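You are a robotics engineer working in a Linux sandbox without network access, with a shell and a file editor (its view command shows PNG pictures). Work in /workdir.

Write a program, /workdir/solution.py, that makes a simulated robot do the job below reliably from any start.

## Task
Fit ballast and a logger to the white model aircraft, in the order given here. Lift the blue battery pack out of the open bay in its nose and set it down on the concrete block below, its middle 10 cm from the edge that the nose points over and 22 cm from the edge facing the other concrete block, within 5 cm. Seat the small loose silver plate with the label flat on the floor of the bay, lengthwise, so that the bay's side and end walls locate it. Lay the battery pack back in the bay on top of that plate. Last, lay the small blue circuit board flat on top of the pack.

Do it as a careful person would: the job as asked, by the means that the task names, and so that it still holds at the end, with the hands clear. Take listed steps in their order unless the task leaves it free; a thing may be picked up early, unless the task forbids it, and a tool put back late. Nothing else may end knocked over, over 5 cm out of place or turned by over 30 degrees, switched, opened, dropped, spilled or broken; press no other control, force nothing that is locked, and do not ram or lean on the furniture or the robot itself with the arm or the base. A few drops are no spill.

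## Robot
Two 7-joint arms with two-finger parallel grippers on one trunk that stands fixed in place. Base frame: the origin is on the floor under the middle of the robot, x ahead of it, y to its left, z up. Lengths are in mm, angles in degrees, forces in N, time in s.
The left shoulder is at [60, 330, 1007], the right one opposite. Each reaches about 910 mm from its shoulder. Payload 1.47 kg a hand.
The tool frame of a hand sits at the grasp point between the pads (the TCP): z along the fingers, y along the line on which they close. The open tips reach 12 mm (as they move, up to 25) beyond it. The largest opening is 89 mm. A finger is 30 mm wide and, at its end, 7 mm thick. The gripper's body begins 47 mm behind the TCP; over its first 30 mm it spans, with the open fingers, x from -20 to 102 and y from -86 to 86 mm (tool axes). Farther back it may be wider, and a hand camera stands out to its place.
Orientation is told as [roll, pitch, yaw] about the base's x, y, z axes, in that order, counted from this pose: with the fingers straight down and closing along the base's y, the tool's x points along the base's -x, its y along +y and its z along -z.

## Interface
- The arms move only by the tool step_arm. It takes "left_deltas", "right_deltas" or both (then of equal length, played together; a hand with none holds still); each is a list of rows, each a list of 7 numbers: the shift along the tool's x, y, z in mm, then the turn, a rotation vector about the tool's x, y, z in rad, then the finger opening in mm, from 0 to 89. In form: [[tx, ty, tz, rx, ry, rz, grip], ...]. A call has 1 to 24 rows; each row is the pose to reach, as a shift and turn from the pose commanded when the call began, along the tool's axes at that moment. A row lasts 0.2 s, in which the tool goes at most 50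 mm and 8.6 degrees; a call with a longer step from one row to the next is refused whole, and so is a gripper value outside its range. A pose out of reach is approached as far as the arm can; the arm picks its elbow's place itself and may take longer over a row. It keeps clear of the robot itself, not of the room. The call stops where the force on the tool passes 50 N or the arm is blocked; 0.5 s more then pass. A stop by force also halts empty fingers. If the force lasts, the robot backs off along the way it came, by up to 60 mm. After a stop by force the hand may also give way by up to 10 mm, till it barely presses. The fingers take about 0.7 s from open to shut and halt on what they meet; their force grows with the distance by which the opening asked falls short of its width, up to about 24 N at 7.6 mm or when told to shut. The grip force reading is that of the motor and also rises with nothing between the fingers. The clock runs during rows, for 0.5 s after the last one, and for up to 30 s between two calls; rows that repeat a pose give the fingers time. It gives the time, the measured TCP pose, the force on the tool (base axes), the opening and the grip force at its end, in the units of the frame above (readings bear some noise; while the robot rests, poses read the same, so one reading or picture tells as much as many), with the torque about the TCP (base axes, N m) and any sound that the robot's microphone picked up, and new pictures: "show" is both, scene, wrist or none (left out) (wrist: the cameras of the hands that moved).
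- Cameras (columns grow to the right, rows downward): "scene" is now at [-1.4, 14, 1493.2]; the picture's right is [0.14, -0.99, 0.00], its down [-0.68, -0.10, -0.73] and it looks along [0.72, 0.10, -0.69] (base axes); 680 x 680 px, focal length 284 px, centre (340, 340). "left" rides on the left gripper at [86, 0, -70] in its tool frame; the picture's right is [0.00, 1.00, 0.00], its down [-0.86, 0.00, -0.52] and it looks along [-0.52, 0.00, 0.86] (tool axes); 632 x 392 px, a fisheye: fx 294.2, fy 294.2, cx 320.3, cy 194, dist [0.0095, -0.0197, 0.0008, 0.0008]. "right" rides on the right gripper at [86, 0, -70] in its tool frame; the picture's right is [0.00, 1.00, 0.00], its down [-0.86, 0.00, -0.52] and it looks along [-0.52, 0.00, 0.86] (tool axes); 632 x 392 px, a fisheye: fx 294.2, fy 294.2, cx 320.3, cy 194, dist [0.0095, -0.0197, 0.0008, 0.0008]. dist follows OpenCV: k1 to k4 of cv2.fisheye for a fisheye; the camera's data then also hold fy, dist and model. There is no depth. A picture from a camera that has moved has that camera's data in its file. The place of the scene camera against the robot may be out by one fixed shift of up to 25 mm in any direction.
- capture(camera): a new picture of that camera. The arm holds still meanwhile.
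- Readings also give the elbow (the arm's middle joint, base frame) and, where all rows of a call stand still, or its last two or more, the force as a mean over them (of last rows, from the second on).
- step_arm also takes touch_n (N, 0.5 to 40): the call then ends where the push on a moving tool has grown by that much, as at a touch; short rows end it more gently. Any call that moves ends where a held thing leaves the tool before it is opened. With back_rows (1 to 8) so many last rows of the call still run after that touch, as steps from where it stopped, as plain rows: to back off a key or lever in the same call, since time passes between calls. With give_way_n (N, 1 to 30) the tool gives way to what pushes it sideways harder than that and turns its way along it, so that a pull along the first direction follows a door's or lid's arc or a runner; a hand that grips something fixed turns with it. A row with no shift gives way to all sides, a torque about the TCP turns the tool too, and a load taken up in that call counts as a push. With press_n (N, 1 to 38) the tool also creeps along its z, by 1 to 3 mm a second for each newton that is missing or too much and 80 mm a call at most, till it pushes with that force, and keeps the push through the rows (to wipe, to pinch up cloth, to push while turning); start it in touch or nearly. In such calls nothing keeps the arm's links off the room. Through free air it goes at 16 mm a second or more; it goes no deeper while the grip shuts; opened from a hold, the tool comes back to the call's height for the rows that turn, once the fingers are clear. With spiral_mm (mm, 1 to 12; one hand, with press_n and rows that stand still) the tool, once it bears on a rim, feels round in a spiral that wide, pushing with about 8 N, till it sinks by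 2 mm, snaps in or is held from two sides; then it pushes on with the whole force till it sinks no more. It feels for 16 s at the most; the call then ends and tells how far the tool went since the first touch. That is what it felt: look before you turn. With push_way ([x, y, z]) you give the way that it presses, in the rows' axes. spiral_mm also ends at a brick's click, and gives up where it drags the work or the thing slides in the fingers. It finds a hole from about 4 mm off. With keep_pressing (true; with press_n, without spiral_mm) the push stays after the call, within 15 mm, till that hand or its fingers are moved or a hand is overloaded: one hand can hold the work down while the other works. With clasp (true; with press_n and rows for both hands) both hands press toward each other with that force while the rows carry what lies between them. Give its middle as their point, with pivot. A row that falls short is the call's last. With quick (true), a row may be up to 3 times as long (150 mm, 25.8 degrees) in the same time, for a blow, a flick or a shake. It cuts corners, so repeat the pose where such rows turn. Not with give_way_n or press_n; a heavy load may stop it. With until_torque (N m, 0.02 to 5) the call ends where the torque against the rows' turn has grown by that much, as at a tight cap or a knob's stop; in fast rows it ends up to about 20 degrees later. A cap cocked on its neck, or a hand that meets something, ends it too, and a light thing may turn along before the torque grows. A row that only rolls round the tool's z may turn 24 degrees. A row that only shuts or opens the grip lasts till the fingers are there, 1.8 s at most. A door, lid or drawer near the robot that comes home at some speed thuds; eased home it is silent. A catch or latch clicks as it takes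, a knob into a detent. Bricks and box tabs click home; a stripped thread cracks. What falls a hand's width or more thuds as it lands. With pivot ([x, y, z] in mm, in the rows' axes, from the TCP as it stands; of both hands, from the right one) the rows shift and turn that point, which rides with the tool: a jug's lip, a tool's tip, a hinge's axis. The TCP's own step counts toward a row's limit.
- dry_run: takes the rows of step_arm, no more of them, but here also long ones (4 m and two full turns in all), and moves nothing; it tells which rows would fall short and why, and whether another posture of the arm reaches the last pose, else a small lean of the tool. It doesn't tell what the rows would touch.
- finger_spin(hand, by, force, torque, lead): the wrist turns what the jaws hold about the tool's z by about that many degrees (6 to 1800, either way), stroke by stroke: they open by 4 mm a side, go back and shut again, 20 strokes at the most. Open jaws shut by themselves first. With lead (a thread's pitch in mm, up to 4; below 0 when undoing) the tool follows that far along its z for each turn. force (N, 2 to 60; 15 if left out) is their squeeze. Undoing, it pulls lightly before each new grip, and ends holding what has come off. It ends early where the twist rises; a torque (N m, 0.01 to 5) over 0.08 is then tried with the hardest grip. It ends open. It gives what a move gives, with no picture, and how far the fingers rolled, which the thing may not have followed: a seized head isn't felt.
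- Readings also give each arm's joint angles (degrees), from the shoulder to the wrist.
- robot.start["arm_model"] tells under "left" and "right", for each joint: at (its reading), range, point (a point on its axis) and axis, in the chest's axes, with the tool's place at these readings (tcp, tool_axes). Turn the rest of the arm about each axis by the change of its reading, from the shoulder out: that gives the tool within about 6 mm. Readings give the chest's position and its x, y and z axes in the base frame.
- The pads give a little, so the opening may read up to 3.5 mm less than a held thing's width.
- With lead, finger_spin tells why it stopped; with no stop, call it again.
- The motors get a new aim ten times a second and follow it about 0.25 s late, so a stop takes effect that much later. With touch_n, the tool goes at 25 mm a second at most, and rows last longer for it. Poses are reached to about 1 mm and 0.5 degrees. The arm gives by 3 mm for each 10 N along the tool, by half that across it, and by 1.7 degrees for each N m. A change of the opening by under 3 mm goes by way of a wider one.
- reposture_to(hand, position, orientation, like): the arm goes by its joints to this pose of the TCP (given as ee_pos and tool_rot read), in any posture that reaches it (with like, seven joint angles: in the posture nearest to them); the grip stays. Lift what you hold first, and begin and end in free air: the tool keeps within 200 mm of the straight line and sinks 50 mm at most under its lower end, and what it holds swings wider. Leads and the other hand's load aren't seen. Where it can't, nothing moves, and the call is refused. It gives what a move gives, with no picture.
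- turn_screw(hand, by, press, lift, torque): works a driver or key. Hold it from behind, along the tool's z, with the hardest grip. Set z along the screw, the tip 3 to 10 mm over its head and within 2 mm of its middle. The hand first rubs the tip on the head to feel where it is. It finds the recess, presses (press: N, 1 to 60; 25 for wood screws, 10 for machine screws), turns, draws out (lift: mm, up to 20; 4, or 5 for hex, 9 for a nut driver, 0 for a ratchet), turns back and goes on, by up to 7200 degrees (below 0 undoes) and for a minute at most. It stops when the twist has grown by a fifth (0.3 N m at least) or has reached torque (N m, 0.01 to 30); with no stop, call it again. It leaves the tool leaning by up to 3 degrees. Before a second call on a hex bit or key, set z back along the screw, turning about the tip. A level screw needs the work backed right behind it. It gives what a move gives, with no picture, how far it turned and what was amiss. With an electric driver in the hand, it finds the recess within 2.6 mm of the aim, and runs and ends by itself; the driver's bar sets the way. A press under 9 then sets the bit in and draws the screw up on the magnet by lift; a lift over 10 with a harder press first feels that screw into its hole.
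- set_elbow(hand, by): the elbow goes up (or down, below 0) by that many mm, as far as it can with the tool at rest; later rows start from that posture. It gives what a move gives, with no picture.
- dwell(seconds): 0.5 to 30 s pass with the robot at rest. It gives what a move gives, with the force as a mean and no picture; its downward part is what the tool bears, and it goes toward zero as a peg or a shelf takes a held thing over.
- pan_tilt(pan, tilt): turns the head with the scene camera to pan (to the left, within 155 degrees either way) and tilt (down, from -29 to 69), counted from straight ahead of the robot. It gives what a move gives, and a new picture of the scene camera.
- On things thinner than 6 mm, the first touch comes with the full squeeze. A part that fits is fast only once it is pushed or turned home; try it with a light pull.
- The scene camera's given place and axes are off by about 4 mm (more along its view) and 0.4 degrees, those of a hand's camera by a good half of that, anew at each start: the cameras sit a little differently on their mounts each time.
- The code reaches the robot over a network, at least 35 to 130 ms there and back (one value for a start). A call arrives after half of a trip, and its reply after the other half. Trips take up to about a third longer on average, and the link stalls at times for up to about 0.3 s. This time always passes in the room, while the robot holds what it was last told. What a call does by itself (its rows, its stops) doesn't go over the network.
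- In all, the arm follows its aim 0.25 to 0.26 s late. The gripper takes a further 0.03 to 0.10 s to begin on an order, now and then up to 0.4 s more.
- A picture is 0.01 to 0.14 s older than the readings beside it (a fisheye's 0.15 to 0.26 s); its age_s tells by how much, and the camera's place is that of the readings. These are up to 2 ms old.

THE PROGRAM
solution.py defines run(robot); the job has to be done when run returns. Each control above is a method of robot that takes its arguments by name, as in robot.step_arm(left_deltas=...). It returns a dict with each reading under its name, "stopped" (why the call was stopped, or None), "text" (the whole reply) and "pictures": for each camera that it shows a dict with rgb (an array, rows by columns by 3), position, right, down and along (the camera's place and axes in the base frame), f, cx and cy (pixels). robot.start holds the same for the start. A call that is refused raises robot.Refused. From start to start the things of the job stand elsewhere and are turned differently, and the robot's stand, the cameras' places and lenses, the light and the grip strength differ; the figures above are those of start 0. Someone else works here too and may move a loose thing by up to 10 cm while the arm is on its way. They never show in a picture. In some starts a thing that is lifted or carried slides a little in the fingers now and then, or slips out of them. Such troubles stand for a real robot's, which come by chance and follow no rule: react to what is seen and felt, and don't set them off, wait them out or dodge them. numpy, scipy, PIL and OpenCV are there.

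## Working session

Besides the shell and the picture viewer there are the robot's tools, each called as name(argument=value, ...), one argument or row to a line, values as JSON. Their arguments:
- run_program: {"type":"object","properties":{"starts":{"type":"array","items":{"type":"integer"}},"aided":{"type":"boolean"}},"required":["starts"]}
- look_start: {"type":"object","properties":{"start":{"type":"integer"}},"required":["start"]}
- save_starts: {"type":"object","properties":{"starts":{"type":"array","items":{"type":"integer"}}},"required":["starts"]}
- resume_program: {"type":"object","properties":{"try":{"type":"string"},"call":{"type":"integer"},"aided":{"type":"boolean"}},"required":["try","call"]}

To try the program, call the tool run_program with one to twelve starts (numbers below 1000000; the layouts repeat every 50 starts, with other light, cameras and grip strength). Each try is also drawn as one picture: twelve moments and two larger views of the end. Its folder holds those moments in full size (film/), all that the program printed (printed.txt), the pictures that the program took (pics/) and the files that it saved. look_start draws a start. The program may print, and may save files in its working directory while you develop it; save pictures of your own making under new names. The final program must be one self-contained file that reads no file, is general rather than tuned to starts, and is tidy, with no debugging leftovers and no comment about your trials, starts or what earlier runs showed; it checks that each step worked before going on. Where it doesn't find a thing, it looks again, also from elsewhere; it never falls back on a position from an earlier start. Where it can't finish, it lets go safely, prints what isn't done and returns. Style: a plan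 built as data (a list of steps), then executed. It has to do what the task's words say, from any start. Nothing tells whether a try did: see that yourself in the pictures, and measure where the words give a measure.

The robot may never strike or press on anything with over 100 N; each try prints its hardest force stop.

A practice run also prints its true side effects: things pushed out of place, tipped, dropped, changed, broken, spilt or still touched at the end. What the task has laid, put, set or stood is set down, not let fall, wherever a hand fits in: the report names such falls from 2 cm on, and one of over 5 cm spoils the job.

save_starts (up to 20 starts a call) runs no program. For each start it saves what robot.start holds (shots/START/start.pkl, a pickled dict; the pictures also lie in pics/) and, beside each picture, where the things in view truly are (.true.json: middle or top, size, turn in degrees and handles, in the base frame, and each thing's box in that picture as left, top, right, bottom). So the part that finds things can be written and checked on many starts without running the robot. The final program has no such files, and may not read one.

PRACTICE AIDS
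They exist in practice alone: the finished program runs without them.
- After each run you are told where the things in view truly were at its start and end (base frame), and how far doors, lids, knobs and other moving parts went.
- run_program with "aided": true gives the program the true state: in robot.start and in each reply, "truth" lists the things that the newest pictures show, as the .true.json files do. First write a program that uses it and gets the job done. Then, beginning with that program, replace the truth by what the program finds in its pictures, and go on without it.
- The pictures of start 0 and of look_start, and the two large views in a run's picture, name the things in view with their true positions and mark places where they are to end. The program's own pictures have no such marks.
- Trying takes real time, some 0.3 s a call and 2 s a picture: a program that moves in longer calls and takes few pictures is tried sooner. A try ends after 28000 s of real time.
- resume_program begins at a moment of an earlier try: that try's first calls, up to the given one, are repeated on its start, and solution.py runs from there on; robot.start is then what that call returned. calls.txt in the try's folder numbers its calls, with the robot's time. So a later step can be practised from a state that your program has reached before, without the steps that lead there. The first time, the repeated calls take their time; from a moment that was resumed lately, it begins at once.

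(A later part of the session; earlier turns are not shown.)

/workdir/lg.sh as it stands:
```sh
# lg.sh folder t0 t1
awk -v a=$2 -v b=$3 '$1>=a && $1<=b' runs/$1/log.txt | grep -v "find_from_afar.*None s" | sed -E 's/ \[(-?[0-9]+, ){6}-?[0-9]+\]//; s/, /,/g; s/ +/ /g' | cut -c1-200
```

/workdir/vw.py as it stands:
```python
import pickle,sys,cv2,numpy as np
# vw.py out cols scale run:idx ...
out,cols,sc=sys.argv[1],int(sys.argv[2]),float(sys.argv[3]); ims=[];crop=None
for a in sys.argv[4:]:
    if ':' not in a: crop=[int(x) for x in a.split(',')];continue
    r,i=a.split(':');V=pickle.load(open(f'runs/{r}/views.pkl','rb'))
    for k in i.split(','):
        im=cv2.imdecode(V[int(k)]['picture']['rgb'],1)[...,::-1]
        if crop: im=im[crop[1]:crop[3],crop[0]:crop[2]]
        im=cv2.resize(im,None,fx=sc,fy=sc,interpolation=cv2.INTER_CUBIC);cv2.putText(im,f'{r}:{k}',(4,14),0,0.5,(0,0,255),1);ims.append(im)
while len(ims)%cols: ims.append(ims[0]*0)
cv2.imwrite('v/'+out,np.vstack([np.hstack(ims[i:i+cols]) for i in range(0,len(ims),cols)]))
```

View /workdir/v/out.png

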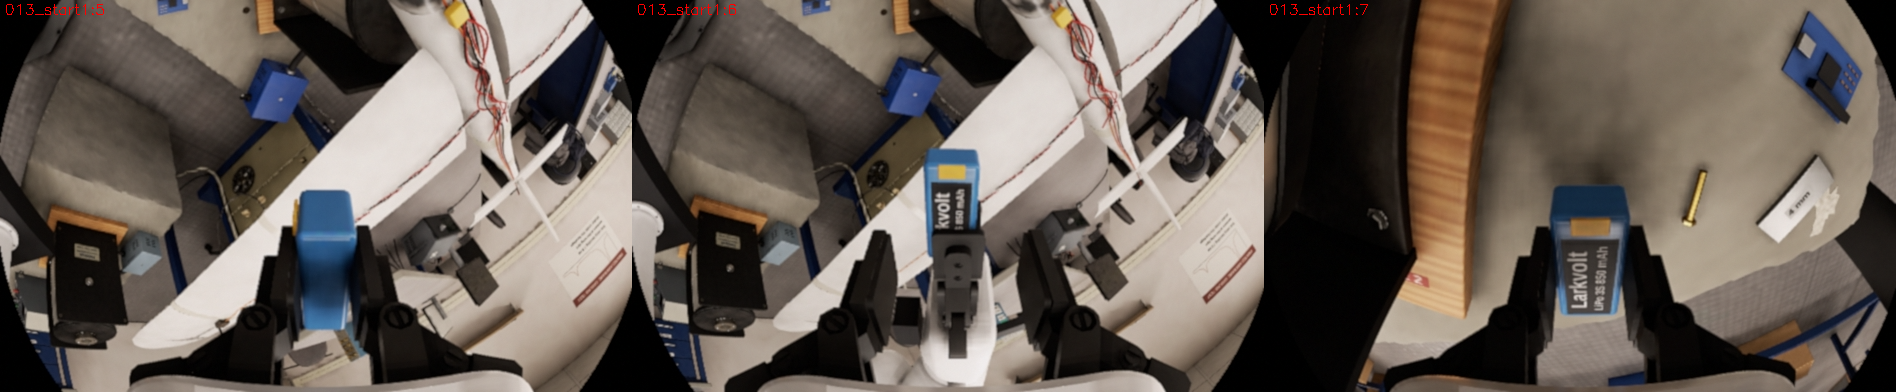

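resume_program(
  try="011_start7",
  call=76,
  aided=true,
)

```text
start 7: the program ran to its end; ended at 341 s after 75 calls; force stops 0; side effects: logger board is still touched; picture: runs/014_start7/film.png
truly, at the start (base frame, mm): battery pack middle [593.0, 74.0, 1005.0], turned -124.0 degrees; concrete block top top [537.0, -14.0, 550.0], turned -135.0 degrees; shim middle [427.0, -45.0, 552.0], turned -39.0 degrees; aircraft battery bay top [593.0, 74.0, 994.0], turned -124.0 degrees; circuit board middle [547.0, -72.0, 554.0], turned 47.0 degrees; aircraft propeller middle [474.0, 163.0, 976.0], turned to -0.0 degrees (shut 0.0, open 360.0); right wing middle [563.0, -396.0, 979.0], turned to 0.0 degrees (shut -5.0, open 5.0)
truly, at the end (base frame, mm): battery pack middle [581.0, 32.0, 561.0], turned -139.0 degrees; concrete block top top [537.0, -14.0, 550.0], turned -135.0 degrees; shim middle [528.0, -50.0, 554.0], turned -150.0 degrees; aircraft battery bay top [593.0, 74.0, 995.0], turned -124.0 degrees; circuit board middle [550.0, -80.0, 554.0], turned 30.0 degrees; size five bolt middle [539.0, -10.0, 553.0], turned -71.0 degrees; blue blower air hose middle [775.0, -225.0, 610.0]; blue cooling blower speed dial middle [657.0, -351.0, 585.0], turned to 0.0 degrees (shut 0.0, open 100.0); blue cooling blower middle [726.0, -342.0, 589.0], turned -111.0 degrees; right wing middle [563.0, -396.0, 979.0], turned to 0.0 degrees (shut -5.0, open 5.0); right aileron middle [454.0, -693.0, 966.0], turned to -0.0 degrees (shut -20.0, open 20.0)
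truly, parts that move: aircraft propeller turns from 0 (shut) to 360 (open) degrees: -0 at the start, -0 to -0 on the way, -0 at the end; right wing turns from -5 (shut) to 5 (open) degrees: 0 at the start, 0 to 0 on the way, 0 at the end; right aileron turns from -20 (shut) to 20 (open) degrees: -0 at the start, -0 to -0 on the way, -0 at the end; model aircraft slides from -6 (shut) to 6 (open) mm: -0 at the start, -0.2 to -0 on the way, 0 at the end; blue cooling blower speed dial turns from 0 (shut) to 100 (open) degrees: 0 at the start, 0 to 0 on the way, 0 at the end
159.1 Setback: stopped in row 2 (left hand): the held thing left the tool; the commanded pose is now the measured one
183.8 Setback: the fingers missed
204.0 Setback: the plate is no longer where it was
222.1 Setback: the plate is no longer where it was
239.9 Setback: the plate is no longer where it was
257.8 Setback: the plate is no longer where it was
275.8 Setback: the plate is no longer where it was
295.5 Setback: the plate is no longer where it was
319.1 Setback: the fingers missed
340.6 Setback: the fingers missed
340.6 Not done seat the plate on the floor of the bay
```

```bash
cd /workdir; sh lg.sh 014_start7 0 206 | grep -vE "board|pack"; sh lg.sh 014_start7 296 350 | grep -vE "board|pack| \. "; python3 vw.py out.png 3 1 014_start7:1,2,3,4,5,6
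```

```text
 136.7 . 1 r [280.9,-419.8,1278.3] [0.0,0.0,0.0] w 88.8 0.0 F [-1.0,0.1,0.0] 
 138.5 . 2 l [458.8,-50.7,748.0] [-0.4,25.8,145.9] w 88.8 0.1 F [-0.4,0.9,0.3] 
 139.5 . 3 l [459.0,-50.8,747.8] [-0.4,25.8,145.9] w 88.8 0.1 F [0.6,0.5,0.2] 
 140.5 . 4 l [459.0,-50.9,747.7] [-0.4,25.7,145.9] w 88.8 0.0 F [0.0,-0.1,0.3] PIC 
 140.5 find locate15 v 0 plate None s 0.35 m None true [515.0,-36.0,555.0] -138.0 174 [0.35,0.9]
 140.5 find locate230 v 0 plate#1 [515.4,-35.0,550.3,2.4,6.9,-137.7] s 0.99 m 0.97 true [515.0,-36.0,555.0] -138.0 174 ERR [ 0.4 1. -4.7] [1.2,1.96]
 140.5 Grip(turn=0,lean=0,shift=-7,width=30,gap=7,tips=0.0,over=10) ['HANDY_SPOT']
 152.6 . 5 l [519.2,-30.4,612.9] [-0.1,0.0,-138.0] w 44.2 0.0 F [0.5,-0.1,-0.1] 
 153.6 . 6 l [519.0,-30.2,612.7] [-0.1,0.0,-138.0] w 44.2 0.0 F [0.2,0.3,-0.1] PIC 
 153.6 find hover15 v 1 plate#1 [515.5,-35.4,553.7,-0.1,5.0,-137.8] s 0.98 m 0.96 true [515.0,-36.0,555.0] -138.0 174 ERR [ 0.5 0.6 -1.3] [0.53,1.94]
 155.3 . 7 l [520.1,-31.0,585.8] [-0.1,0.0,-138.1] w 44.2 0.1 F [0.2,-1.0,0.1] 
 156.8 . 8 l [521.1,-30.5,582.4] [-0.1,0.0,-138.0] w 44.2 0.0 F [0.0,-1.3,0.2] T stopped in row 4 (left hand): touch
 156.8 feel pick_up [520.8,-30.6,575.1,180.0,0.0,42.2] err 7.3 xy [0.3,0.1]
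 157.5 . 9 l [520.2,-31.0,582.6] [-0.1,0.0,-137.5] w 44.2 0.0 F [-0.7,-0.4,-0.1] 
 159.1 . 10 l [519.9,-30.5,583.3] [0.0,0.0,-137.5] w 0.0 20.1 F [-1.0,-0.2,1.6] stopped in row 2 (left hand): the held thing left the tool
 159.1 ## Setback: stopped in row 2 (left hand): the held thing left the tool; the commanded pose is now the measured one
 160.2 . 11 l [520.1,-31.3,614.5] [0.0,0.0,-137.5] w 0.0 19.8 F [0.4,-0.5,-0.5] 
 164.1 . 12 l [452.3,-47.7,740.4] [0.1,25.1,145.7] w 88.9 0.1 F [-0.3,0.7,0.1] 
 165.0 . 13 l [452.4,-47.9,740.1] [0.0,25.1,145.7] w 88.9 0.2 F [-0.8,-0.3,0.4] PIC 
 165.0 find locate15 v 2 plate None s 0.52 m None true [525.0,-45.0,555.0] -142.0 173 [0.52,1.88]
 165.0 find locate230 v 2 plate#1 [525.5,-44.6,548.9,-5.1,6.6,-141.3] s 0.94 m 0.99 true [525.0,-45.0,555.0] -142.0 173 ERR [ 0.5 0.4 -6.1] [1.22,1.93]
 165.0 Grip(turn=0,lean=0,shift=-7,width=30,gap=7,tips=0.0,over=10) ['HANDY_SPOT']
 172.7 . 14 l [531.5,-40.5,613.6] [-0.1,0.2,-141.4] w 43.7 0.0 F [0.3,-0.1,-0.6] 
 173.6 . 15 l [531.3,-40.4,613.5] [-0.1,0.2,-141.4] w 43.7 0.0 F [0.4,0.0,0.4] PIC 
 173.6 find hover15 v 3 plate None s 0.49 m None true [525.0,-45.0,555.0] -142.0 173 [0.49,1.85]
 173.6 find hover230 v 3 plate#1 [524.3,-45.4,553.4,-6.6,1.6,-141.9] s 0.98 m 0.96 true [525.0,-45.0,555.0] -142.0 173 ERR [-0.7 -0.4 -1.6] [1.32,1.94]
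 178.7 . 16 l [529.8,-41.5,585.3] [-0.3,-0.3,-141.9] w 43.7 0.0 F [0.5,0.4,0.1] 
 180.2 . 17 l [530.3,-40.9,582.9] [-0.2,-0.2,-141.8] w 43.7 0.3 F [-0.4,0.7,0.9] T stopped in row 5 (left hand): touch
 180.2 feel pick_up [529.7,-40.9,575.0,180.0,0.0,38.1] err 7.9 xy [0.6,-0.0]
 181.0 . 18 l [529.1,-41.1,582.8] [0.0,0.3,-141.8] w 43.7 0.0 F [-0.9,-0.2,0.0] 
 182.4 . 19 l [528.9,-41.4,582.5] [0.1,0.3,-141.8] w 0.0 19.3 F [-0.5,0.2,0.2] 
 183.8 . 20 l [528.9,-41.5,582.7] [0.1,0.3,-141.9] w 43.6 0.1 F [0.2,-0.5,0.9] 
 183.8 ## Setback: the fingers missed
 185.0 . 21 l [528.6,-40.5,614.9] [0.1,0.3,-141.8] w 43.6 0.0 F [-0.1,1.3,0.2] 
 188.6 . 22 l [452.7,-48.5,738.3] [0.1,25.1,145.7] w 89.0 0.1 F [-0.5,0.1,-0.3] 
 189.6 . 23 l [452.7,-48.5,738.2] [0.1,25.1,145.7] w 89.0 0.1 F [0.4,-0.8,-0.1] PIC 
 189.6 find locate15 v 4 plate None s 0.49 m None true [529.0,-52.0,554.0] -150.0 171 [0.49,1.9]
 189.6 find locate230 v 4 plate None s 0.61 m 0.59 true [529.0,-52.0,554.0] -150.0 171 [1.2,1.48]
 196.2 . 24 l [451.8,-108.7,660.2] [0.1,10.1,145.7] w 89.0 0.0 F [-0.8,-0.3,0.0] 
 197.2 . 25 l [451.7,-108.3,659.8] [0.2,10.1,145.8] w 89.0 0.1 F [-1.0,0.6,-0.1] PIC 
 197.2 find locate15 v 5 plate#1 [528.9,-51.3,551.5,-8.0,0.2,-150.2] s 0.99 m 1.0 true [529.0,-52.0,554.0] -150.0 171 ERR [-0.1 0.7 -2.5] [0.54,1.99]
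 197.2 Grip(turn=180,lean=0,shift=-7,width=30,gap=7,tips=0.0,over=10) ['HANDY_SPOT']
 203.0 . 26 l [522.7,-54.1,613.4] [0.1,0.1,29.7] w 44.4 0.1 F [-0.1,-0.1,-0.2] 
 204.0 . 27 l [522.6,-54.3,613.5] [0.1,0.1,29.7] w 44.4 0.1 F [0.3,0.7,-0.5] PIC 
 204.0 find hover15 v 6 plate None s 0.51 m None true [529.0,-52.0,554.0] -150.0 171 [0.51,1.9]
 204.0 find hover230 v 6 plate None s 0.54 m None true [529.0,-52.0,554.0] -150.0 171 [0.54,1.86]
 204.0 ## Setback: the plate is no longer where it was
 305.4 find locate15 v 18 plate#1 [529.5,-51.2,547.9,-8.0,1.6,-149.6] s 0.93 m 0.97 true [529.0,-52.0,554.0] -150.0 171 ERR [ 0.5 0.8 -6.1] [0.52,1.9]
 305.4 Grip(turn=180,lean=0,shift=-7,width=30,gap=7,tips=0.0,over=10) ['HANDY_SPOT']
 312.3 find hover15 v 19 plate#1 [529.8,-51.6,551.9,-7.4,0.9,-150.3] s 0.95 m 0.97 true [529.0,-52.0,554.0] -150.0 171 ERR [ 0.8 0.4 -2.1] [1.36,1.92]
 315.5 feel pick_up [523.6,-54.8,574.8,-180.0,0.0,-150.3] err 8.0 xy [-0.1,-1.3]
 319.1 ## Setback: the fingers missed
 327.0 find locate15 v 20 plate#1 [529.1,-51.8,548.1,-7.5,-0.5,-149.3] s 0.92 m 1.0 true [529.0,-52.0,554.0] -150.0 171 ERR [ 0.1 0.2 -5.9] [0.48,1.92]
 327.0 Grip(turn=180,lean=0,shift=-7,width=30,gap=7,tips=0.0,over=10) ['HANDY_SPOT']
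 333.7 find hover15 v 21 plate#1 [529.8,-51.8,551.7,-7.0,0.5,-150.2] s 0.97 m 0.95 true [529.0,-52.0,554.0] -150.0 171 ERR [ 0.8 0.2 -2.3] [0.48,1.92]
 337.0 feel pick_up [523.7,-55.1,574.5,-180.0,0.0,-150.2] err 7.9 xy [-0.2,0.9]
 340.6 ## Setback: the fingers missed
 340.6 ## Not done seat the plate on the floor of the bay
```

View /workdir/v/out.png

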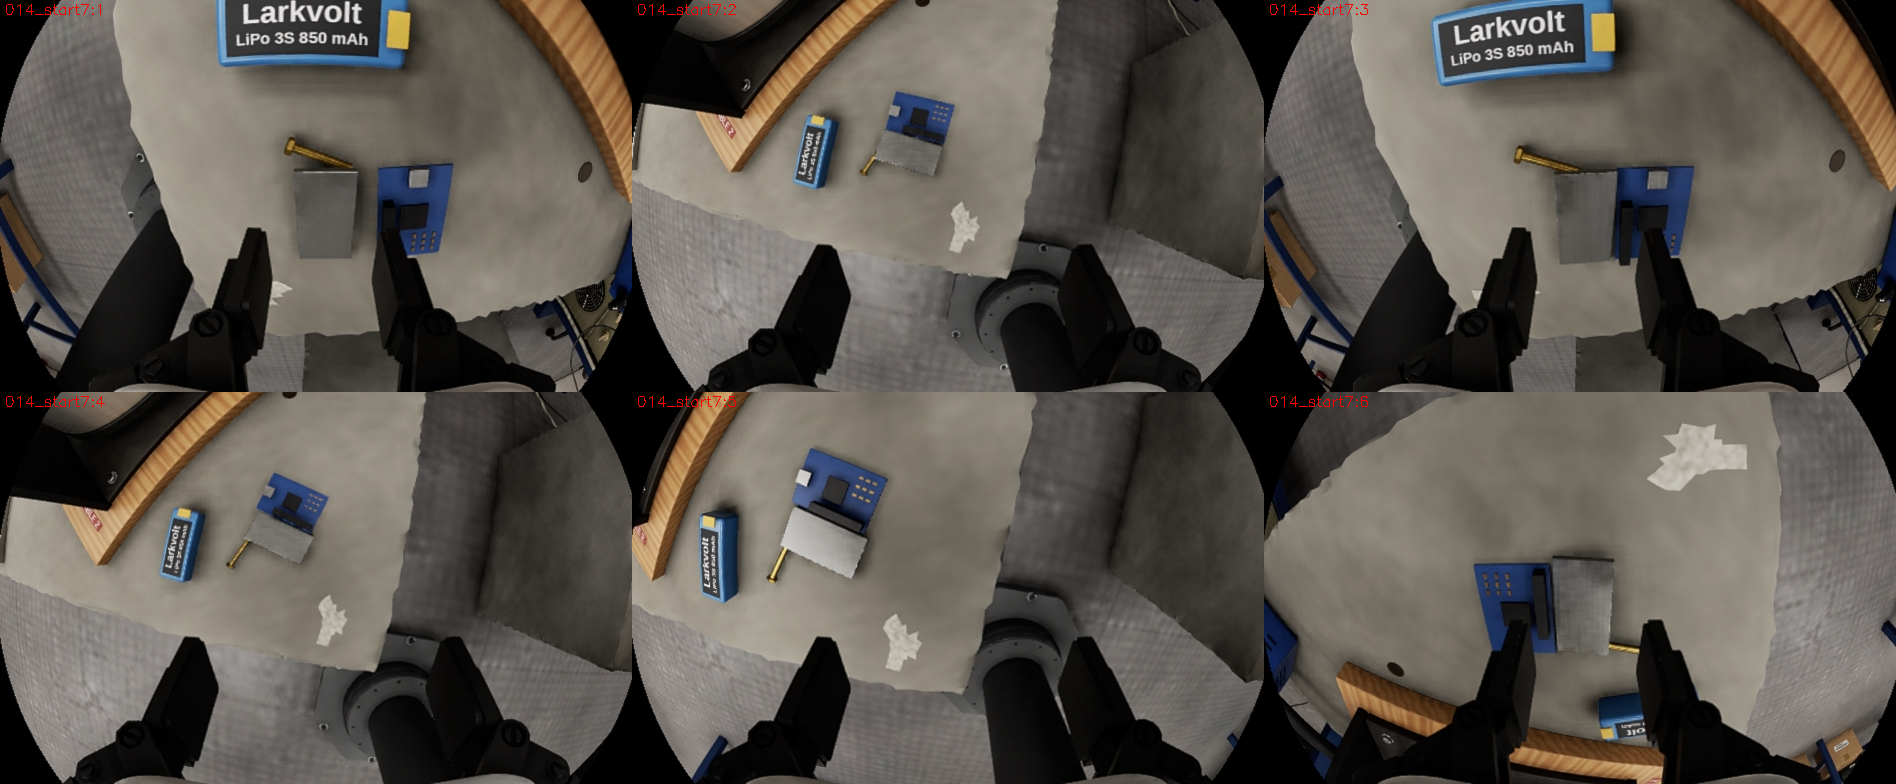

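```bash
cd /workdir && wc -l src/*.py && cat src/a_geometry.py src/b_models.py
```

```text
   96 src/a_geometry.py
  125 src/b_models.py
  189 src/c_vision.py
  174 src/d_arm.py
  570 src/e_job.py
   65 src/z_debug.py
 1219 total
"""Fit ballast and a logger to the model aircraft.

The left arm does the work. Its elbow is swung inward, so that the forearm passes under the
nose, and it travels between bay and block through a free shaft beside the fuselage. Every
thing is located by the hand camera right before it is gripped, again in the fingers before
it is set down, and once more after it has been let go.

Lengths are in mm and angles in degrees. Poses are 4 x 4 matrices in the base frame.
A thing's frame lies in the middle of its underside, with x along its length.
"""
from dataclasses import dataclass, replace
from itertools import product

import cv2
import numpy as np
from numpy.linalg import inv, norm
from scipy.ndimage import map_coordinates
from scipy.optimize import least_squares
from scipy.spatial.transform import Rotation


class Setback(Exception):
    """An attempt went wrong; the step may be tried again."""


class GiveUp(Exception):
    """The job cannot go on."""


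# ---------------------------------------------------------------- geometry

def pose(x=0, y=0, z=0, roll=0, pitch=0, yaw=0):
    matrix = np.eye(4)
    if roll or pitch or yaw:
        matrix[:3, :3] = Rotation.from_euler("xyz", [roll, pitch, yaw], degrees=True).as_matrix()
    matrix[:3, 3] = x, y, z
    return matrix


FINGERS_DOWN = pose(pitch=180)


def apply(frame, points):
    return np.asarray(points, float) @ frame[:3, :3].T + frame[:3, 3]


def unit(vectors):
    return vectors / norm(vectors, axis=-1, keepdims=True)


def raised(frame, by):
    return pose(z=by) @ frame


def heading(frame):
    return np.degrees(np.arctan2(frame[1, 0], frame[0, 0]))


def tilt(frame):
    return np.degrees(np.arccos(np.clip(frame[2, 2], -1, 1)))


def wrap(angle, period=360):
    return (angle + period / 2) % period - period / 2


def difference(start, end):
    """Shift and rotation vector from one pose to another, in the axes of the first."""
    step = inv(start) @ end
    return step[:3, 3], Rotation.from_matrix(step[:3, :3]).as_rotvec()


def advance(start, shift, turn):
    step = pose(*shift)
    step[:3, :3] = Rotation.from_rotvec(turn).as_matrix()
    return start @ step


def waypoints(stops, step, turn_step):
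    """Poses along straight moves from the first stop through the others, at least one for each."""
    path = []
    for start, end in zip(stops, stops[1:]):
        shift, turn = difference(start, end)
        count = int(max(norm(shift) / step, np.degrees(norm(turn)) / turn_step)) + 1
        path += [advance(start, shift * part, turn * part) for part in np.arange(1, count + 1) / count]
    return path


def corners(*spans):
    return np.array(list(product(*spans)), float)


def box_distance(points, half):
    """Distance of points from a box round the origin; zero inside it."""
    return norm(np.maximum(np.abs(points) - half, 0), axis=-1)


# ---------------------------------------------------------------- what things look like

def edge(start, end, outward, channel, sign, spacing=2.5, side=0):
    """Samples of a straight edge. Going outward, the channel rises (1), falls (-1) or either (0).

    It shows on the side toward the camera (1), on the side away from it (-1) or on either (0).
    """
    start, end = np.array(start, float), np.array(end, float)
    count = max(2, int(norm(end - start) / spacing))
    return [(point, unit(end - start), outward, channel, sign, side)
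            for point in np.linspace(start, end, count)]


def outline(x0, x1, y0, y1, z, channel, sign, side=0):
    return (edge((x0, y0 + 2, z), (x0, y1 - 2, z), (-1, 0, 0), channel, sign, 1.5, side)
            + edge((x1, y0 + 2, z), (x1, y1 - 2, z), (1, 0, 0), channel, sign, 1.5, side)
            + edge((x0 + 2, y0, z), (x1 - 2, y0, z), (0, -1, 0), channel, sign, side=side)
            + edge((x0 + 2, y1, z), (x1 - 2, y1, z), (0, 1, 0), channel, sign, side=side))


def pattern(half_x, half_y, *patches):
    """A template at 1 px per mm, painted from (x0, x1, y0, y1, value) patches."""
    y, x = np.mgrid[-half_y:half_y + 1, -half_x:half_x + 1]
    image = np.zeros(x.shape, np.float32)
    for x0, x1, y0, y1, value in patches:
        image[(x >= x0) & (x <= x1) & (y >= y0) & (y <= y1)] = value
    image = cv2.GaussianBlur(image, (0, 0), 1)
    return (image - image.mean()) / image.std()


@dataclass(frozen=True, eq=False)
class Shape:
    """A thing as it is with one of its faces up."""
    size: tuple             # length, width, height
    faces: tuple            # heights at which the camera looks for its pattern
    channel: str            # the channel in which that pattern shows
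    pattern: np.ndarray
    edges: list
    tips: float             # how far above its underside the finger tips take it, if they can
    least: float = 1.3      # how well it must suit the picture to be told from other things
    rolls: tuple = ()       # one of these turns about its length brings it right side up


def plain_blue(size, bottom, rounding, **rest):
    """A shape that shows nothing but a blue box, from that height up to its top."""
    x, y, top = size[0] // 2 - rounding, size[1] // 2 - rounding, size[2]
    edges = outline(-x, x, -y, y, top - 1, "tint", -1, -1) + outline(-x, x, -y, y, bottom + 1, "tint", -1, 1)
    return Shape(size, (bottom, top), "blue", pattern(x + 6, y + 6, (-x, x, -y, y, 1)), edges, **rest)


PACK, PLATE, BOARD = "battery pack", "plate", "circuit board"
PACK_SIZE, PLATE_SIZE, BOARD_SIZE = (70, 30, 22), (60, 30, 4), (60, 40, 9)
PLATE_LABEL = pattern(11, 4, (-10, -7, -2, 2, -0.8), (-3, 9, -2, 1, -1))
PLATE_RIM = outline(-30, 30, -15, 15, 4, "grey", 0)

SHAPES = {                  # right side up, and then as a fall may leave it
    PACK: (
        Shape(PACK_SIZE, (22.3,), "blue",
              pattern(35, 14, (-35, 35, -15, 15, 1), (-24, 29, -10, 10, 0), (-35, -27, -7, 7, -1.2)),
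              outline(-24.8, 29.6, -10.75, 10.75, 22.3, "tint", 1), tips=6.5),
        plain_blue(PACK_SIZE, 0, 1, tips=6.5, least=1.5, rolls=(180,)),
        plain_blue((70, 22, 30), 0, 1, tips=10, least=1.5, rolls=(90, 270))),
    PLATE: (
        Shape(PLATE_SIZE, (4,), "grey", PLATE_LABEL, PLATE_RIM + outline(-12, 12, -4.9, 4.9, 4, "grey", 0),
              tips=-8, least=1.4),
        Shape(PLATE_SIZE, (4,), "grey", PLATE_LABEL, PLATE_RIM, tips=-8, least=1.9, rolls=(180,))),
    BOARD: (
        Shape(BOARD_SIZE, (1.6,), "blue",
              pattern(35, 25, (-30, 30, -20, 20, 1), (-8, 8, -8, 8, 0), (-30, -20, -5, 5, 0),
                      (-12, 28, -20, -14, 0), (13, 26, 1, 15, 0.6)),
              edge((-27, 20, 1.6), (27, 20, 1.6), (0, 1, 0), "tint", -1)
              + edge((-28, -20, 1.6), (-19, -20, 1.6), (0, -1, 0), "tint", -1, 1)
              + edge((30, -9, 1.6), (30, 18, 1.6), (1, 0, 0), "tint", -1)
              + edge((-30, 9, 1.6), (-30, 18, 1.6), (-1, 0, 0), "tint", -1, 1.5)
              + edge((-30, -18, 1.6), (-30, -9, 1.6), (-1, 0, 0), "tint", -1, 1.5), tips=-4),
        plain_blue(BOARD_SIZE, 7, 0, tips=-4, least=1.8, rolls=(180,))),
}

BAY_SIZE = (77, 35, 8.7)

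# What the arm has to keep off: the frame and half size of boxes, in the frame of the bay's floor
# (x toward the nose).
OBSTACLES = {
    "propeller": (pose(147, 0, -17), (10, 98, 28)),
    "fuselage": (pose(-220, 0, -15), (380, 33, 36)),
    "wing": (pose(-258, 0, 0), (123, 900, 22)),
    "shaker": (pose(-243, -61, -280, yaw=47), (130, 133, 164)),
    "blower": (pose(-343, 270, -404, yaw=13), (70, 70, 45)),
}
SHAFT = (-30, 160)          # where the hand passes the fuselage, well in over the block

WIDE_OPEN = 89
FINGER_WIDTH = 32
TIP_THICKNESS = 7.5
FINGER_THICKNESS = 14.5     # the room that a finger needs from 7 mm behind its tip on


def tip_length(opening):
    """How far the tips reach beyond the TCP; the fingers swing on links 55 mm long."""
    return np.sqrt(55 ** 2 - (opening / 2 - 9) ** 2) - 30


def finger_edges(opening):
    """The outline of the wide open fingers as the hand camera sees it, in the tool frame."""
    edges = []
    for side in (1, -1):
        pad = side * opening / 2
        back = pad + side * 7.1
        edges += edge((16, pad + side * 2.8, 10.5), (16, pad + side * 5.6, 10.5), (0, 0, 1), "dark", -1, 0.5)
        edges += edge((10, pad, 11), (-10, pad, 11), (0, 0, 1), "dark", -1, 2)
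        edges += edge((-13.6, pad, 6), (-13.6, pad, -20), (-1, 0, 0), "dark", -1, 2)
        edges += edge((16, back, 9), (16, back, 1), (0, side, 0), "dark", -1, 1.3)
    return edges


def hand_boxes(opening):
    """Corners of boxes round the parts of the hand that its camera sees, in the tool frame."""
    tip, pad = tip_length(opening), opening / 2
    boxes = [corners((-20, 40), (-60, 60), (-60, -45))]
    for side in (1, -1):
        boxes.append(corners((-16, 17), (side * pad, side * (pad + 11)), (tip - 45, tip)))
        boxes.append(corners((-16, 20), (side * (pad + 3), side * (pad + 45)), (-60, tip - 32)))
    return boxes
```

```bash
cd /workdir && cat src/c_vision.py
```

```text
# ---------------------------------------------------------------- seeing

CLEAR_EDGE = {"tint": 0.02, "grey": 0.02, "dark": 0.05}     # change per px of a distinct edge
LYING = (5, 5, 4, 0.2, 0.2, 8)      # how far a fit may stray in x, y, z, roll, pitch and yaw
ANYHOW = (6, 6, 15, 6, 6, 8)
ALL_ROUND, EITHER_WAY = range(0, 360, 6), (0, 180)          # headings to try


class View:
    """A picture of a hand camera. Its channels hold brightness, blueness and what is in plain sight."""

    def __init__(self, picture, camera, hidden=()):
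        self.picture, self.camera = picture, camera
        rgb = cv2.GaussianBlur(picture["rgb"].astype(np.float32), (0, 0), 0.7)
        grey = rgb.mean(axis=2)
        lit = (grey > 40) & (grey < 235)
        red, blue = rgb[..., 0], rgb[..., 2]
        red = red * np.median(blue[lit] / (red[lit] + 1))
        rows, columns = np.indices(grey.shape)
        sight = np.hypot(columns - picture["cx"], rows - picture["cy"]) < 0.48 * grey.shape[1]
        sight = sight.astype(np.float32)
        for box in hidden:
            cv2.fillConvexPoly(sight, cv2.convexHull(self.project(box).astype(np.int32)), 0)
        self.channels = {"grey": grey / 255, "dark": -np.minimum(grey, 170) / 255,
                         "blue": (blue - red) / (blue + red + 20), "tint": (blue - red) / 255,
                         "sight": sight}

    def project(self, points):
        x, y, z = np.moveaxis(apply(inv(self.camera), points), -1, 0)
        lens = self.picture
        radius = np.hypot(x, y) + 1e-9
        angle = np.arctan2(radius, z)
        scale = angle * np.polyval([*lens["dist"][::-1], 1], np.minimum(angle, 1.5) ** 2) / radius
        return np.stack([lens["cx"] + lens["f"] * scale * x, lens["cy"] + lens["fy"] * scale * y], -1)

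    def flat(self, frame, half, step=1):
        """The channels on the x-y plane of a frame: columns run along x and rows along y."""
        y, x = np.mgrid[-half:half + 1, -half:half + 1] * step
        pixels = self.project(apply(frame, np.stack([x, y, 0 * x], -1))).astype(np.float32)
        return {name: cv2.remap(self.channels[name], pixels, None, cv2.INTER_LINEAR)
                for name in ("grey", "blue", "sight")}


def fit_edges(view, edges, guess, freedom, reaches=(3, 1.5, 1)):
    """Move a model onto the edges in the picture. Returns its pose and the share of edges met."""
    eye, focal = view.camera[:3, 3], view.picture["f"]
    local_eye = apply(inv(guess), eye)
    showing = [(point, tangent, outward, channel, sign) for point, tangent, outward, channel, sign, side in edges
               if side * ((local_eye - point) @ outward) >= 0]
    points, tangents, outwards, channels, signs = (np.array(part) for part in zip(*showing))
    change = np.zeros(6)
    for reach in reaches:
        frame = guess @ pose(*change)
        probes = apply(frame, points[:, None] + outwards[:, None] * np.linspace(-reach, reach, 41)[:, None])
        pixels = view.project(probes)
        pitch = norm(pixels[:, 1] - pixels[:, 0], axis=1, keepdims=True)
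        slopes = np.zeros(pixels.shape[:2])
        for name in set(channels):
            mine = channels == name
            values = map_coordinates(view.channels[name], pixels[mine].T[::-1], mode="nearest").T
            slopes[mine] = np.gradient(values, axis=1) / pitch[mine] / CLEAR_EDGE[name]
        slopes = np.where(signs[:, None] == 0, np.abs(slopes), slopes * signs[:, None])
        peaks = slopes.argmax(axis=1)
        weights = np.clip(slopes.max(axis=1), 0, 1) * (peaks > 0) * (peaks < 40)
        weights *= map_coordinates(view.channels["sight"], pixels[:, 20].T[::-1], order=0)
        rays = probes[np.arange(len(peaks)), peaks] - eye
        normals = unit(np.cross(rays, tangents @ frame[:3, :3].T))
        normals *= focal / norm(rays, axis=1, keepdims=True)

        def misses(values):
            return ((apply(guess @ pose(*values), points) - eye) * normals).sum(axis=1)

        def residuals(values):
            miss = misses(values) / 0.5
            return np.r_[weights * np.sign(miss) * np.sqrt(np.log1p(miss ** 2)), values / freedom]

        change = least_squares(residuals, change, x_scale=freedom, max_nfev=25).x
    met = (np.abs(misses(change)) < 1) & (weights > 0.4)
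    return guess @ pose(*change), met.mean()


def best_match(maps, score_of, frame, radius, turns, step=1):
    """Turn flat maps about their middle and return the pose and value of the best score."""
    size = len(maps["grey"])
    half = size // 2
    outside = np.hypot(*(np.indices((size, size)) - half)) * step > radius
    best, best_score = frame, -np.inf
    for turn in turns:
        warp = cv2.getRotationMatrix2D((half, half), float(turn), 1)
        scores = score_of({name: cv2.warpAffine(image, warp, (size, size)) for name, image in maps.items()})
        scores[outside] = -1
        _, score, _, (column, row) = cv2.minMaxLoc(scores)
        if score > best_score:
            best = frame @ pose(yaw=turn) @ pose((column - half) * step, (row - half) * step)
            best_score = score
    return best, best_score


def correlation(image, template, noise):
    size = template.shape[::-1]
    variance = cv2.blur(image * image, size) - cv2.blur(image, size) ** 2
    return cv2.filter2D(image, -1, template / template.size) / np.sqrt(np.abs(variance) + noise ** 2)


def rectangle_score(maps, length, width):
    """How much of a rectangle's outline shows as an edge, whether in brightness or in hue."""
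    total = 0
    for axis, across, along in ((1, length, width), (0, width, length)):
        short, long = ((1, 7), (1, along - 3)) if axis else ((7, 1), (along - 3, 1))
        grey, blue = (cv2.blur(np.gradient(maps[name], axis=axis), short) for name in ("grey", "blue"))
        sides = cv2.blur(np.minimum(np.hypot(grey / 0.025, blue / 0.02), 1), long)
        total = total + np.roll(sides, across // 2, axis) + np.roll(sides, -across // 2, axis)
    return total / 4


def likeness(shape, maps):
    """For each place in the maps, how much it looks like the shape: about 1 at best."""
    length, width, _ = shape.size
    in_sight = cv2.blur(maps["sight"], (length + 1, width + 1))
    if shape.channel == "blue":
        return correlation(maps["blue"], shape.pattern, 0.05) * in_sight
    # Bare metal mirrors the room, so only its label, its outline and its lack of colour count.
    coloured = cv2.blur((np.abs(maps["blue"]) > 0.2).astype(np.float32), (length - 3, width - 3))
    label = correlation(maps["grey"], shape.pattern, 0.015)
    face = 1 - cv2.dilate(np.abs(label), np.ones((5, 5))) ** 2 if shape.rolls else label
    return (0.5 * face + 0.5 * rectangle_score(maps, length, width) - 2 * coloured) * in_sight


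def match(view, shape, guess, radius, freedom, turns):
    """The best pose for a shape within a radius of the guess, and how well it suits: 2 at best."""
    planes = [view.flat(guess @ pose(z=height), int(radius) + 48) for height in shape.faces]
    maps = {name: np.min([plane[name] for plane in planes], axis=0) for name in planes[0]}
    rough, score = best_match(maps, lambda turned: likeness(shape, turned), guess, radius, turns)
    if score < 0.55:
        return rough, score
    frame, met = fit_edges(view, shape.edges, rough, freedom)
    return frame @ pose(yaw=0 if frame[:3, 0] @ guess[:3, 0] > 0 else 180), score + met


def find(view, shape, guess, radius, freedom, turns=ALL_ROUND):
    """The pose of a shape near the guess, or None if it isn't seen there."""
    frame, quality = match(view, shape, guess, radius, freedom, turns)
    return frame if quality > 1.3 else None


def recognise(view, thing, guess, radius, freedom):
    """The shape in which a thing shows near the guess and its pose, or None if it isn't seen there."""
    matches = [(shape, *match(view, shape, guess, radius, freedom, ALL_ROUND)) for shape in SHAPES[thing]]
    good = {quality: (shape, frame) for shape, frame, quality in matches if quality > shape.least}
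    return good[max(good)] if good else None


def find_from_afar(view, thing):
    """A blue thing at an unknown height: each blue blob is tried at the distance its size tells."""
    blue = cv2.morphologyEx((view.channels["blue"] > 0.13).astype(np.uint8), cv2.MORPH_CLOSE, np.ones((5, 5)))
    lens, shape = view.picture, SHAPES[thing][0]
    for contour in cv2.findContours(blue, cv2.RETR_EXTERNAL, cv2.CHAIN_APPROX_SIMPLE)[0]:
        (column, row), sides, _ = cv2.minAreaRect(contour)
        if max(sides) < 20:
            continue
        x, y = (column - lens["cx"]) / lens["f"], (row - lens["cy"]) / lens["fy"]
        angle = np.hypot(x, y)
        ray = np.array([x * np.sinc(angle / np.pi), y * np.sinc(angle / np.pi), np.cos(angle)])
        for scale in (1, 0.9, 1.1):
            face = pose(*apply(view.camera, ray * scale * shape.size[0] * lens["f"] / max(sides)))
            found = find(view, shape, raised(face, -shape.faces[0]), 20, (30, 30, 60, 0.2, 0.2, 8))
            if found is not None:
                return found
    return None


def find_block(view, level):
    """The frame of the block's near corner, or None; level lies on its top and heads like the nose.

    The frame's x axis points out over the edge under the nose and its y axis toward the other
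    block, so the top lies where both are negative.
    """
    def corner_score(maps):
        shade = np.log(maps["grey"] + 0.05) - 4 * maps["blue"]
        in_sight = cv2.erode(maps["sight"], np.ones((5, 5))) * (np.abs(maps["blue"]) < 0.15)
        fall_y, fall_x = (np.clip(-slope / 0.05, -1, 1) * in_sight for slope in np.gradient(shade))
        nose_edge = cv2.blur(fall_x, (1, 100), anchor=(0, 99))
        side_edge = cv2.blur(fall_y, (100, 1), anchor=(99, 0))
        return np.minimum(nose_edge, side_edge) / 2 + (nose_edge + side_edge) / 4

    corner, score = best_match(view.flat(level, 175, 3), corner_score, level, 220, range(-40, 41, 2), 3)
    return corner if score > 0.6 else None
```

```bash
cd /workdir && cat src/d_arm.py
```

```text
# ---------------------------------------------------------------- the arm

STRAIGHT_ELBOW = 27         # the elbow's angle at full reach


class Arm:
    """One arm: its readings, its moves, its hand camera and a model that foresees its posture."""

    def __init__(self, robot, side):
        self.robot, self.side, self.reading = robot, side, robot.start
        model, chest = robot.start["arm_model"][side], np.array(robot.start["chest position"])
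        self.model_joints, self.limits = np.array(model["at"]), np.array(model["range"])
        self.model_points, self.model_axes = model["point"] + chest, unit(np.array(model["axis"]))
        self.limits[3, 0] = STRAIGHT_ELBOW
        self.model_tool = self.aim = self.tool
        self.opening = WIDE_OPEN
        self.loaded = False
        camera = np.eye(4)
        camera[:3] = np.transpose([robot.start["pictures"][side][key]
                                   for key in ("right", "down", "along", "position")])
        self.mount = advance(pose(), *difference(self.tool, camera))
        self.open_pictures = [robot.start["pictures"][side]]

    @property
    def tool(self):
        return pose(*self.reading[self.side + "_ee_pos"], *self.reading[self.side + "_tool_rot"]) @ FINGERS_DOWN

    @property
    def joints(self):
        return np.array(self.reading[self.side + "_joint angles"], float)

    @property
    def width(self):
        return self.reading[self.side + "_grip_width"]

    # ---- model

    def chain(self, joints):
        """The tool's pose, and a point on each joint's axis and that axis."""
        turns = Rotation.from_rotvec(self.model_axes * np.radians(joints - self.model_joints)[:, None])
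        frame, points, axes = np.eye(4), [], []
        for turn, point, axis in zip(turns.as_matrix(), self.model_points, self.model_axes):
            points.append(apply(frame, point))
            axes.append(frame[:3, :3] @ axis)
            step = pose(*(point - turn @ point))
            step[:3, :3] = turn
            frame = frame @ step
        return frame @ self.model_tool, np.array(points), np.array(axes)

    def solve(self, joints, target):
        """The joints that the least motion brings to the target, or None if it is out of reach."""
        for _ in range(20):
            tool, points, axes = self.chain(joints)
            shift, turn = difference(tool, target)
            miss = np.r_[tool[:3, :3] @ shift / 300, tool[:3, :3] @ turn]
            if norm(miss) < 0.002:
                return joints
            jacobian = np.vstack([np.cross(axes, tool[:3, 3] - points).T / 300, axes.T])
            change = jacobian.T @ np.linalg.solve(jacobian @ jacobian.T + 1e-4 * np.eye(6), miss)
            joints = joints + np.degrees(change) * min(1, 0.3 / np.abs(change).max())
        return None

    def spheres(self, joints):
        """Centres and radii of spheres that cover the arm from the elbow to the knuckles."""
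        tool, points, axes = self.chain(joints)
        elbow, wrist = points[3], points[4]
        forearm = axes[4] * np.sign(axes[4] @ (elbow - wrist))
        hand = apply(tool, [(0, 0, -247), (0, 0, -95), (97, 0, -88), (45, 0, -130), (0, 55, -65), (0, -55, -65)])
        links = [(elbow, elbow + 60 * axes[3], 50),
                 (elbow + 60 * axes[3], wrist + 260 * forearm + 40 * axes[3], 48),
                 (wrist + 260 * forearm, wrist + 110 * forearm, 45),
                 (wrist + 100 * forearm + 35 * axes[5], wrist + 60 * axes[5], 43),
                 (wrist, hand[0], 48), (hand[0], hand[1], 48), (hand[2], hand[3], 28), (hand[4], hand[5], 24)]
        return (np.vstack([np.linspace(start, end, 5) for start, end, _ in links]),
                np.repeat([radius for _, _, radius in links], 5))

    def joint_room(self, joints):
        """How far elbow and wrist are from their limits; the arm itself steers clear of the others."""
        return np.minimum(joints - self.limits[:, 0], self.limits[:, 1] - joints)[3:].min()

    def postures(self, stops):
        """Foresee the joints along straight moves through the stops; ends with None if out of reach."""
        joints = self.joints
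        for tool in waypoints([self.aim, *stops], 50, 15):
            joints = self.solve(joints, tool)
            yield joints
            if joints is None:
                return

    # ---- moves

    def move(self, *stops, step=42, opening=None, wait=0, **options):
        """Go straight through the stops at step mm a row. Returns whether a touch ended the move."""
        self.opening = self.opening if opening is None else opening
        stops = stops or [self.aim]
        path = waypoints([self.aim, *stops], step, 8) + [stops[-1]] * wait
        for first in range(0, len(path), 24):
            part = path[first:first + 24]
            rows = [[*np.concatenate(difference(self.aim, tool)).tolist(), float(self.opening)] for tool in part]
            self.reading = self.robot.step_arm(**{self.side + "_deltas": rows}, **options)
            trouble = self.reading["stopped"]
            if not trouble and norm((part[-1] - self.tool)[:3, 3]) > 20:
                trouble = "the arm fell short"
            # The next rows count from the commanded pose, which lies between the asked and the measured one.
            shift, turn = difference(self.tool, part[-1])
            self.aim = self.tool if trouble else advance(self.tool, shift / 2, turn / 2)
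            if self.loaded and self.width < 1.5:
                self.loaded = False
                raise Setback("the load slipped out of the fingers")
            if trouble and "touch_n" in options and "as was asked" in trouble:
                return True
            if trouble:
                raise Setback(trouble)
        return False

    def feel(self, target, above, below):
        """Come down slowly on the target. Returns how far above it something was touched, or None."""
        self.move(raised(target, above), step=12, wait=1)
        if self.move(raised(target, -below), step=1.5, touch_n=3):
            return self.tool[2, 3] - target[2, 3]
        return None

    def grasp(self, width, slack=3.5):
        """Shut the fingers on something of that width; they open again if it isn't there."""
        before = self.opening
        self.move(opening=0, wait=1)
        self.loaded = abs(self.width - width) < slack
        if not self.loaded:
            self.move(opening=before, wait=1)
            raise Setback("the fingers missed")

    def release(self, gap):
        self.loaded = False
        self.move(opening=min(self.width + 2 * gap, WIDE_OPEN), wait=2)

    def reposture(self, target, like):
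        angles = Rotation.from_matrix((target @ FINGERS_DOWN)[:3, :3]).as_euler("xyz", degrees=True)
        self.reading = self.robot.reposture_to(hand=self.side, position=target[:3, 3].tolist(),
                                               orientation=angles.tolist(), like=list(like))
        self.aim = self.tool
        if self.reading["stopped"]:
            raise Setback(self.reading["stopped"])

    def lower_elbow(self, like):
        """The elbow creeps upward as the arm moves about; bring it back near the given posture."""
        wanted = self.solve(np.array(like, float), self.tool)
        if wanted is None:
            return
        excess = self.reading[self.side + "_elbow"][2] - self.chain(wanted)[1][3, 2]
        if excess > 70:
            self.reading = self.robot.set_elbow(hand=self.side, by=float(30 - excess))
            self.aim = self.tool

    # ---- camera

    def look(self):
        """A picture taken once the arm is still. What the hand hides counts as out of sight."""
        self.move(wait=1, show="wrist")
        picture = self.reading["pictures"][self.side]
        if self.opening == WIDE_OPEN:
            self.open_pictures.append(picture)
        hidden = [apply(self.tool, box) for box in hand_boxes(self.width)]
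        return View(picture, self.tool @ self.mount, hidden)

    def calibrate(self):
        """Find how the camera sits on the hand from where its pictures show the open fingers."""
        mean = dict(self.open_pictures[0], rgb=np.mean([each["rgb"] for each in self.open_pictures], axis=0))
        fingers, met = fit_edges(View(mean, self.mount), finger_edges(self.width), pose(),
                                 (3, 3, 3, 0.3, 0.3, 0.3), reaches=(8, 4, 2, 1))
        if met < 0.6:
            raise Setback("the fingers are not clear in the pictures")
        self.mount = inv(fingers) @ self.mount
```

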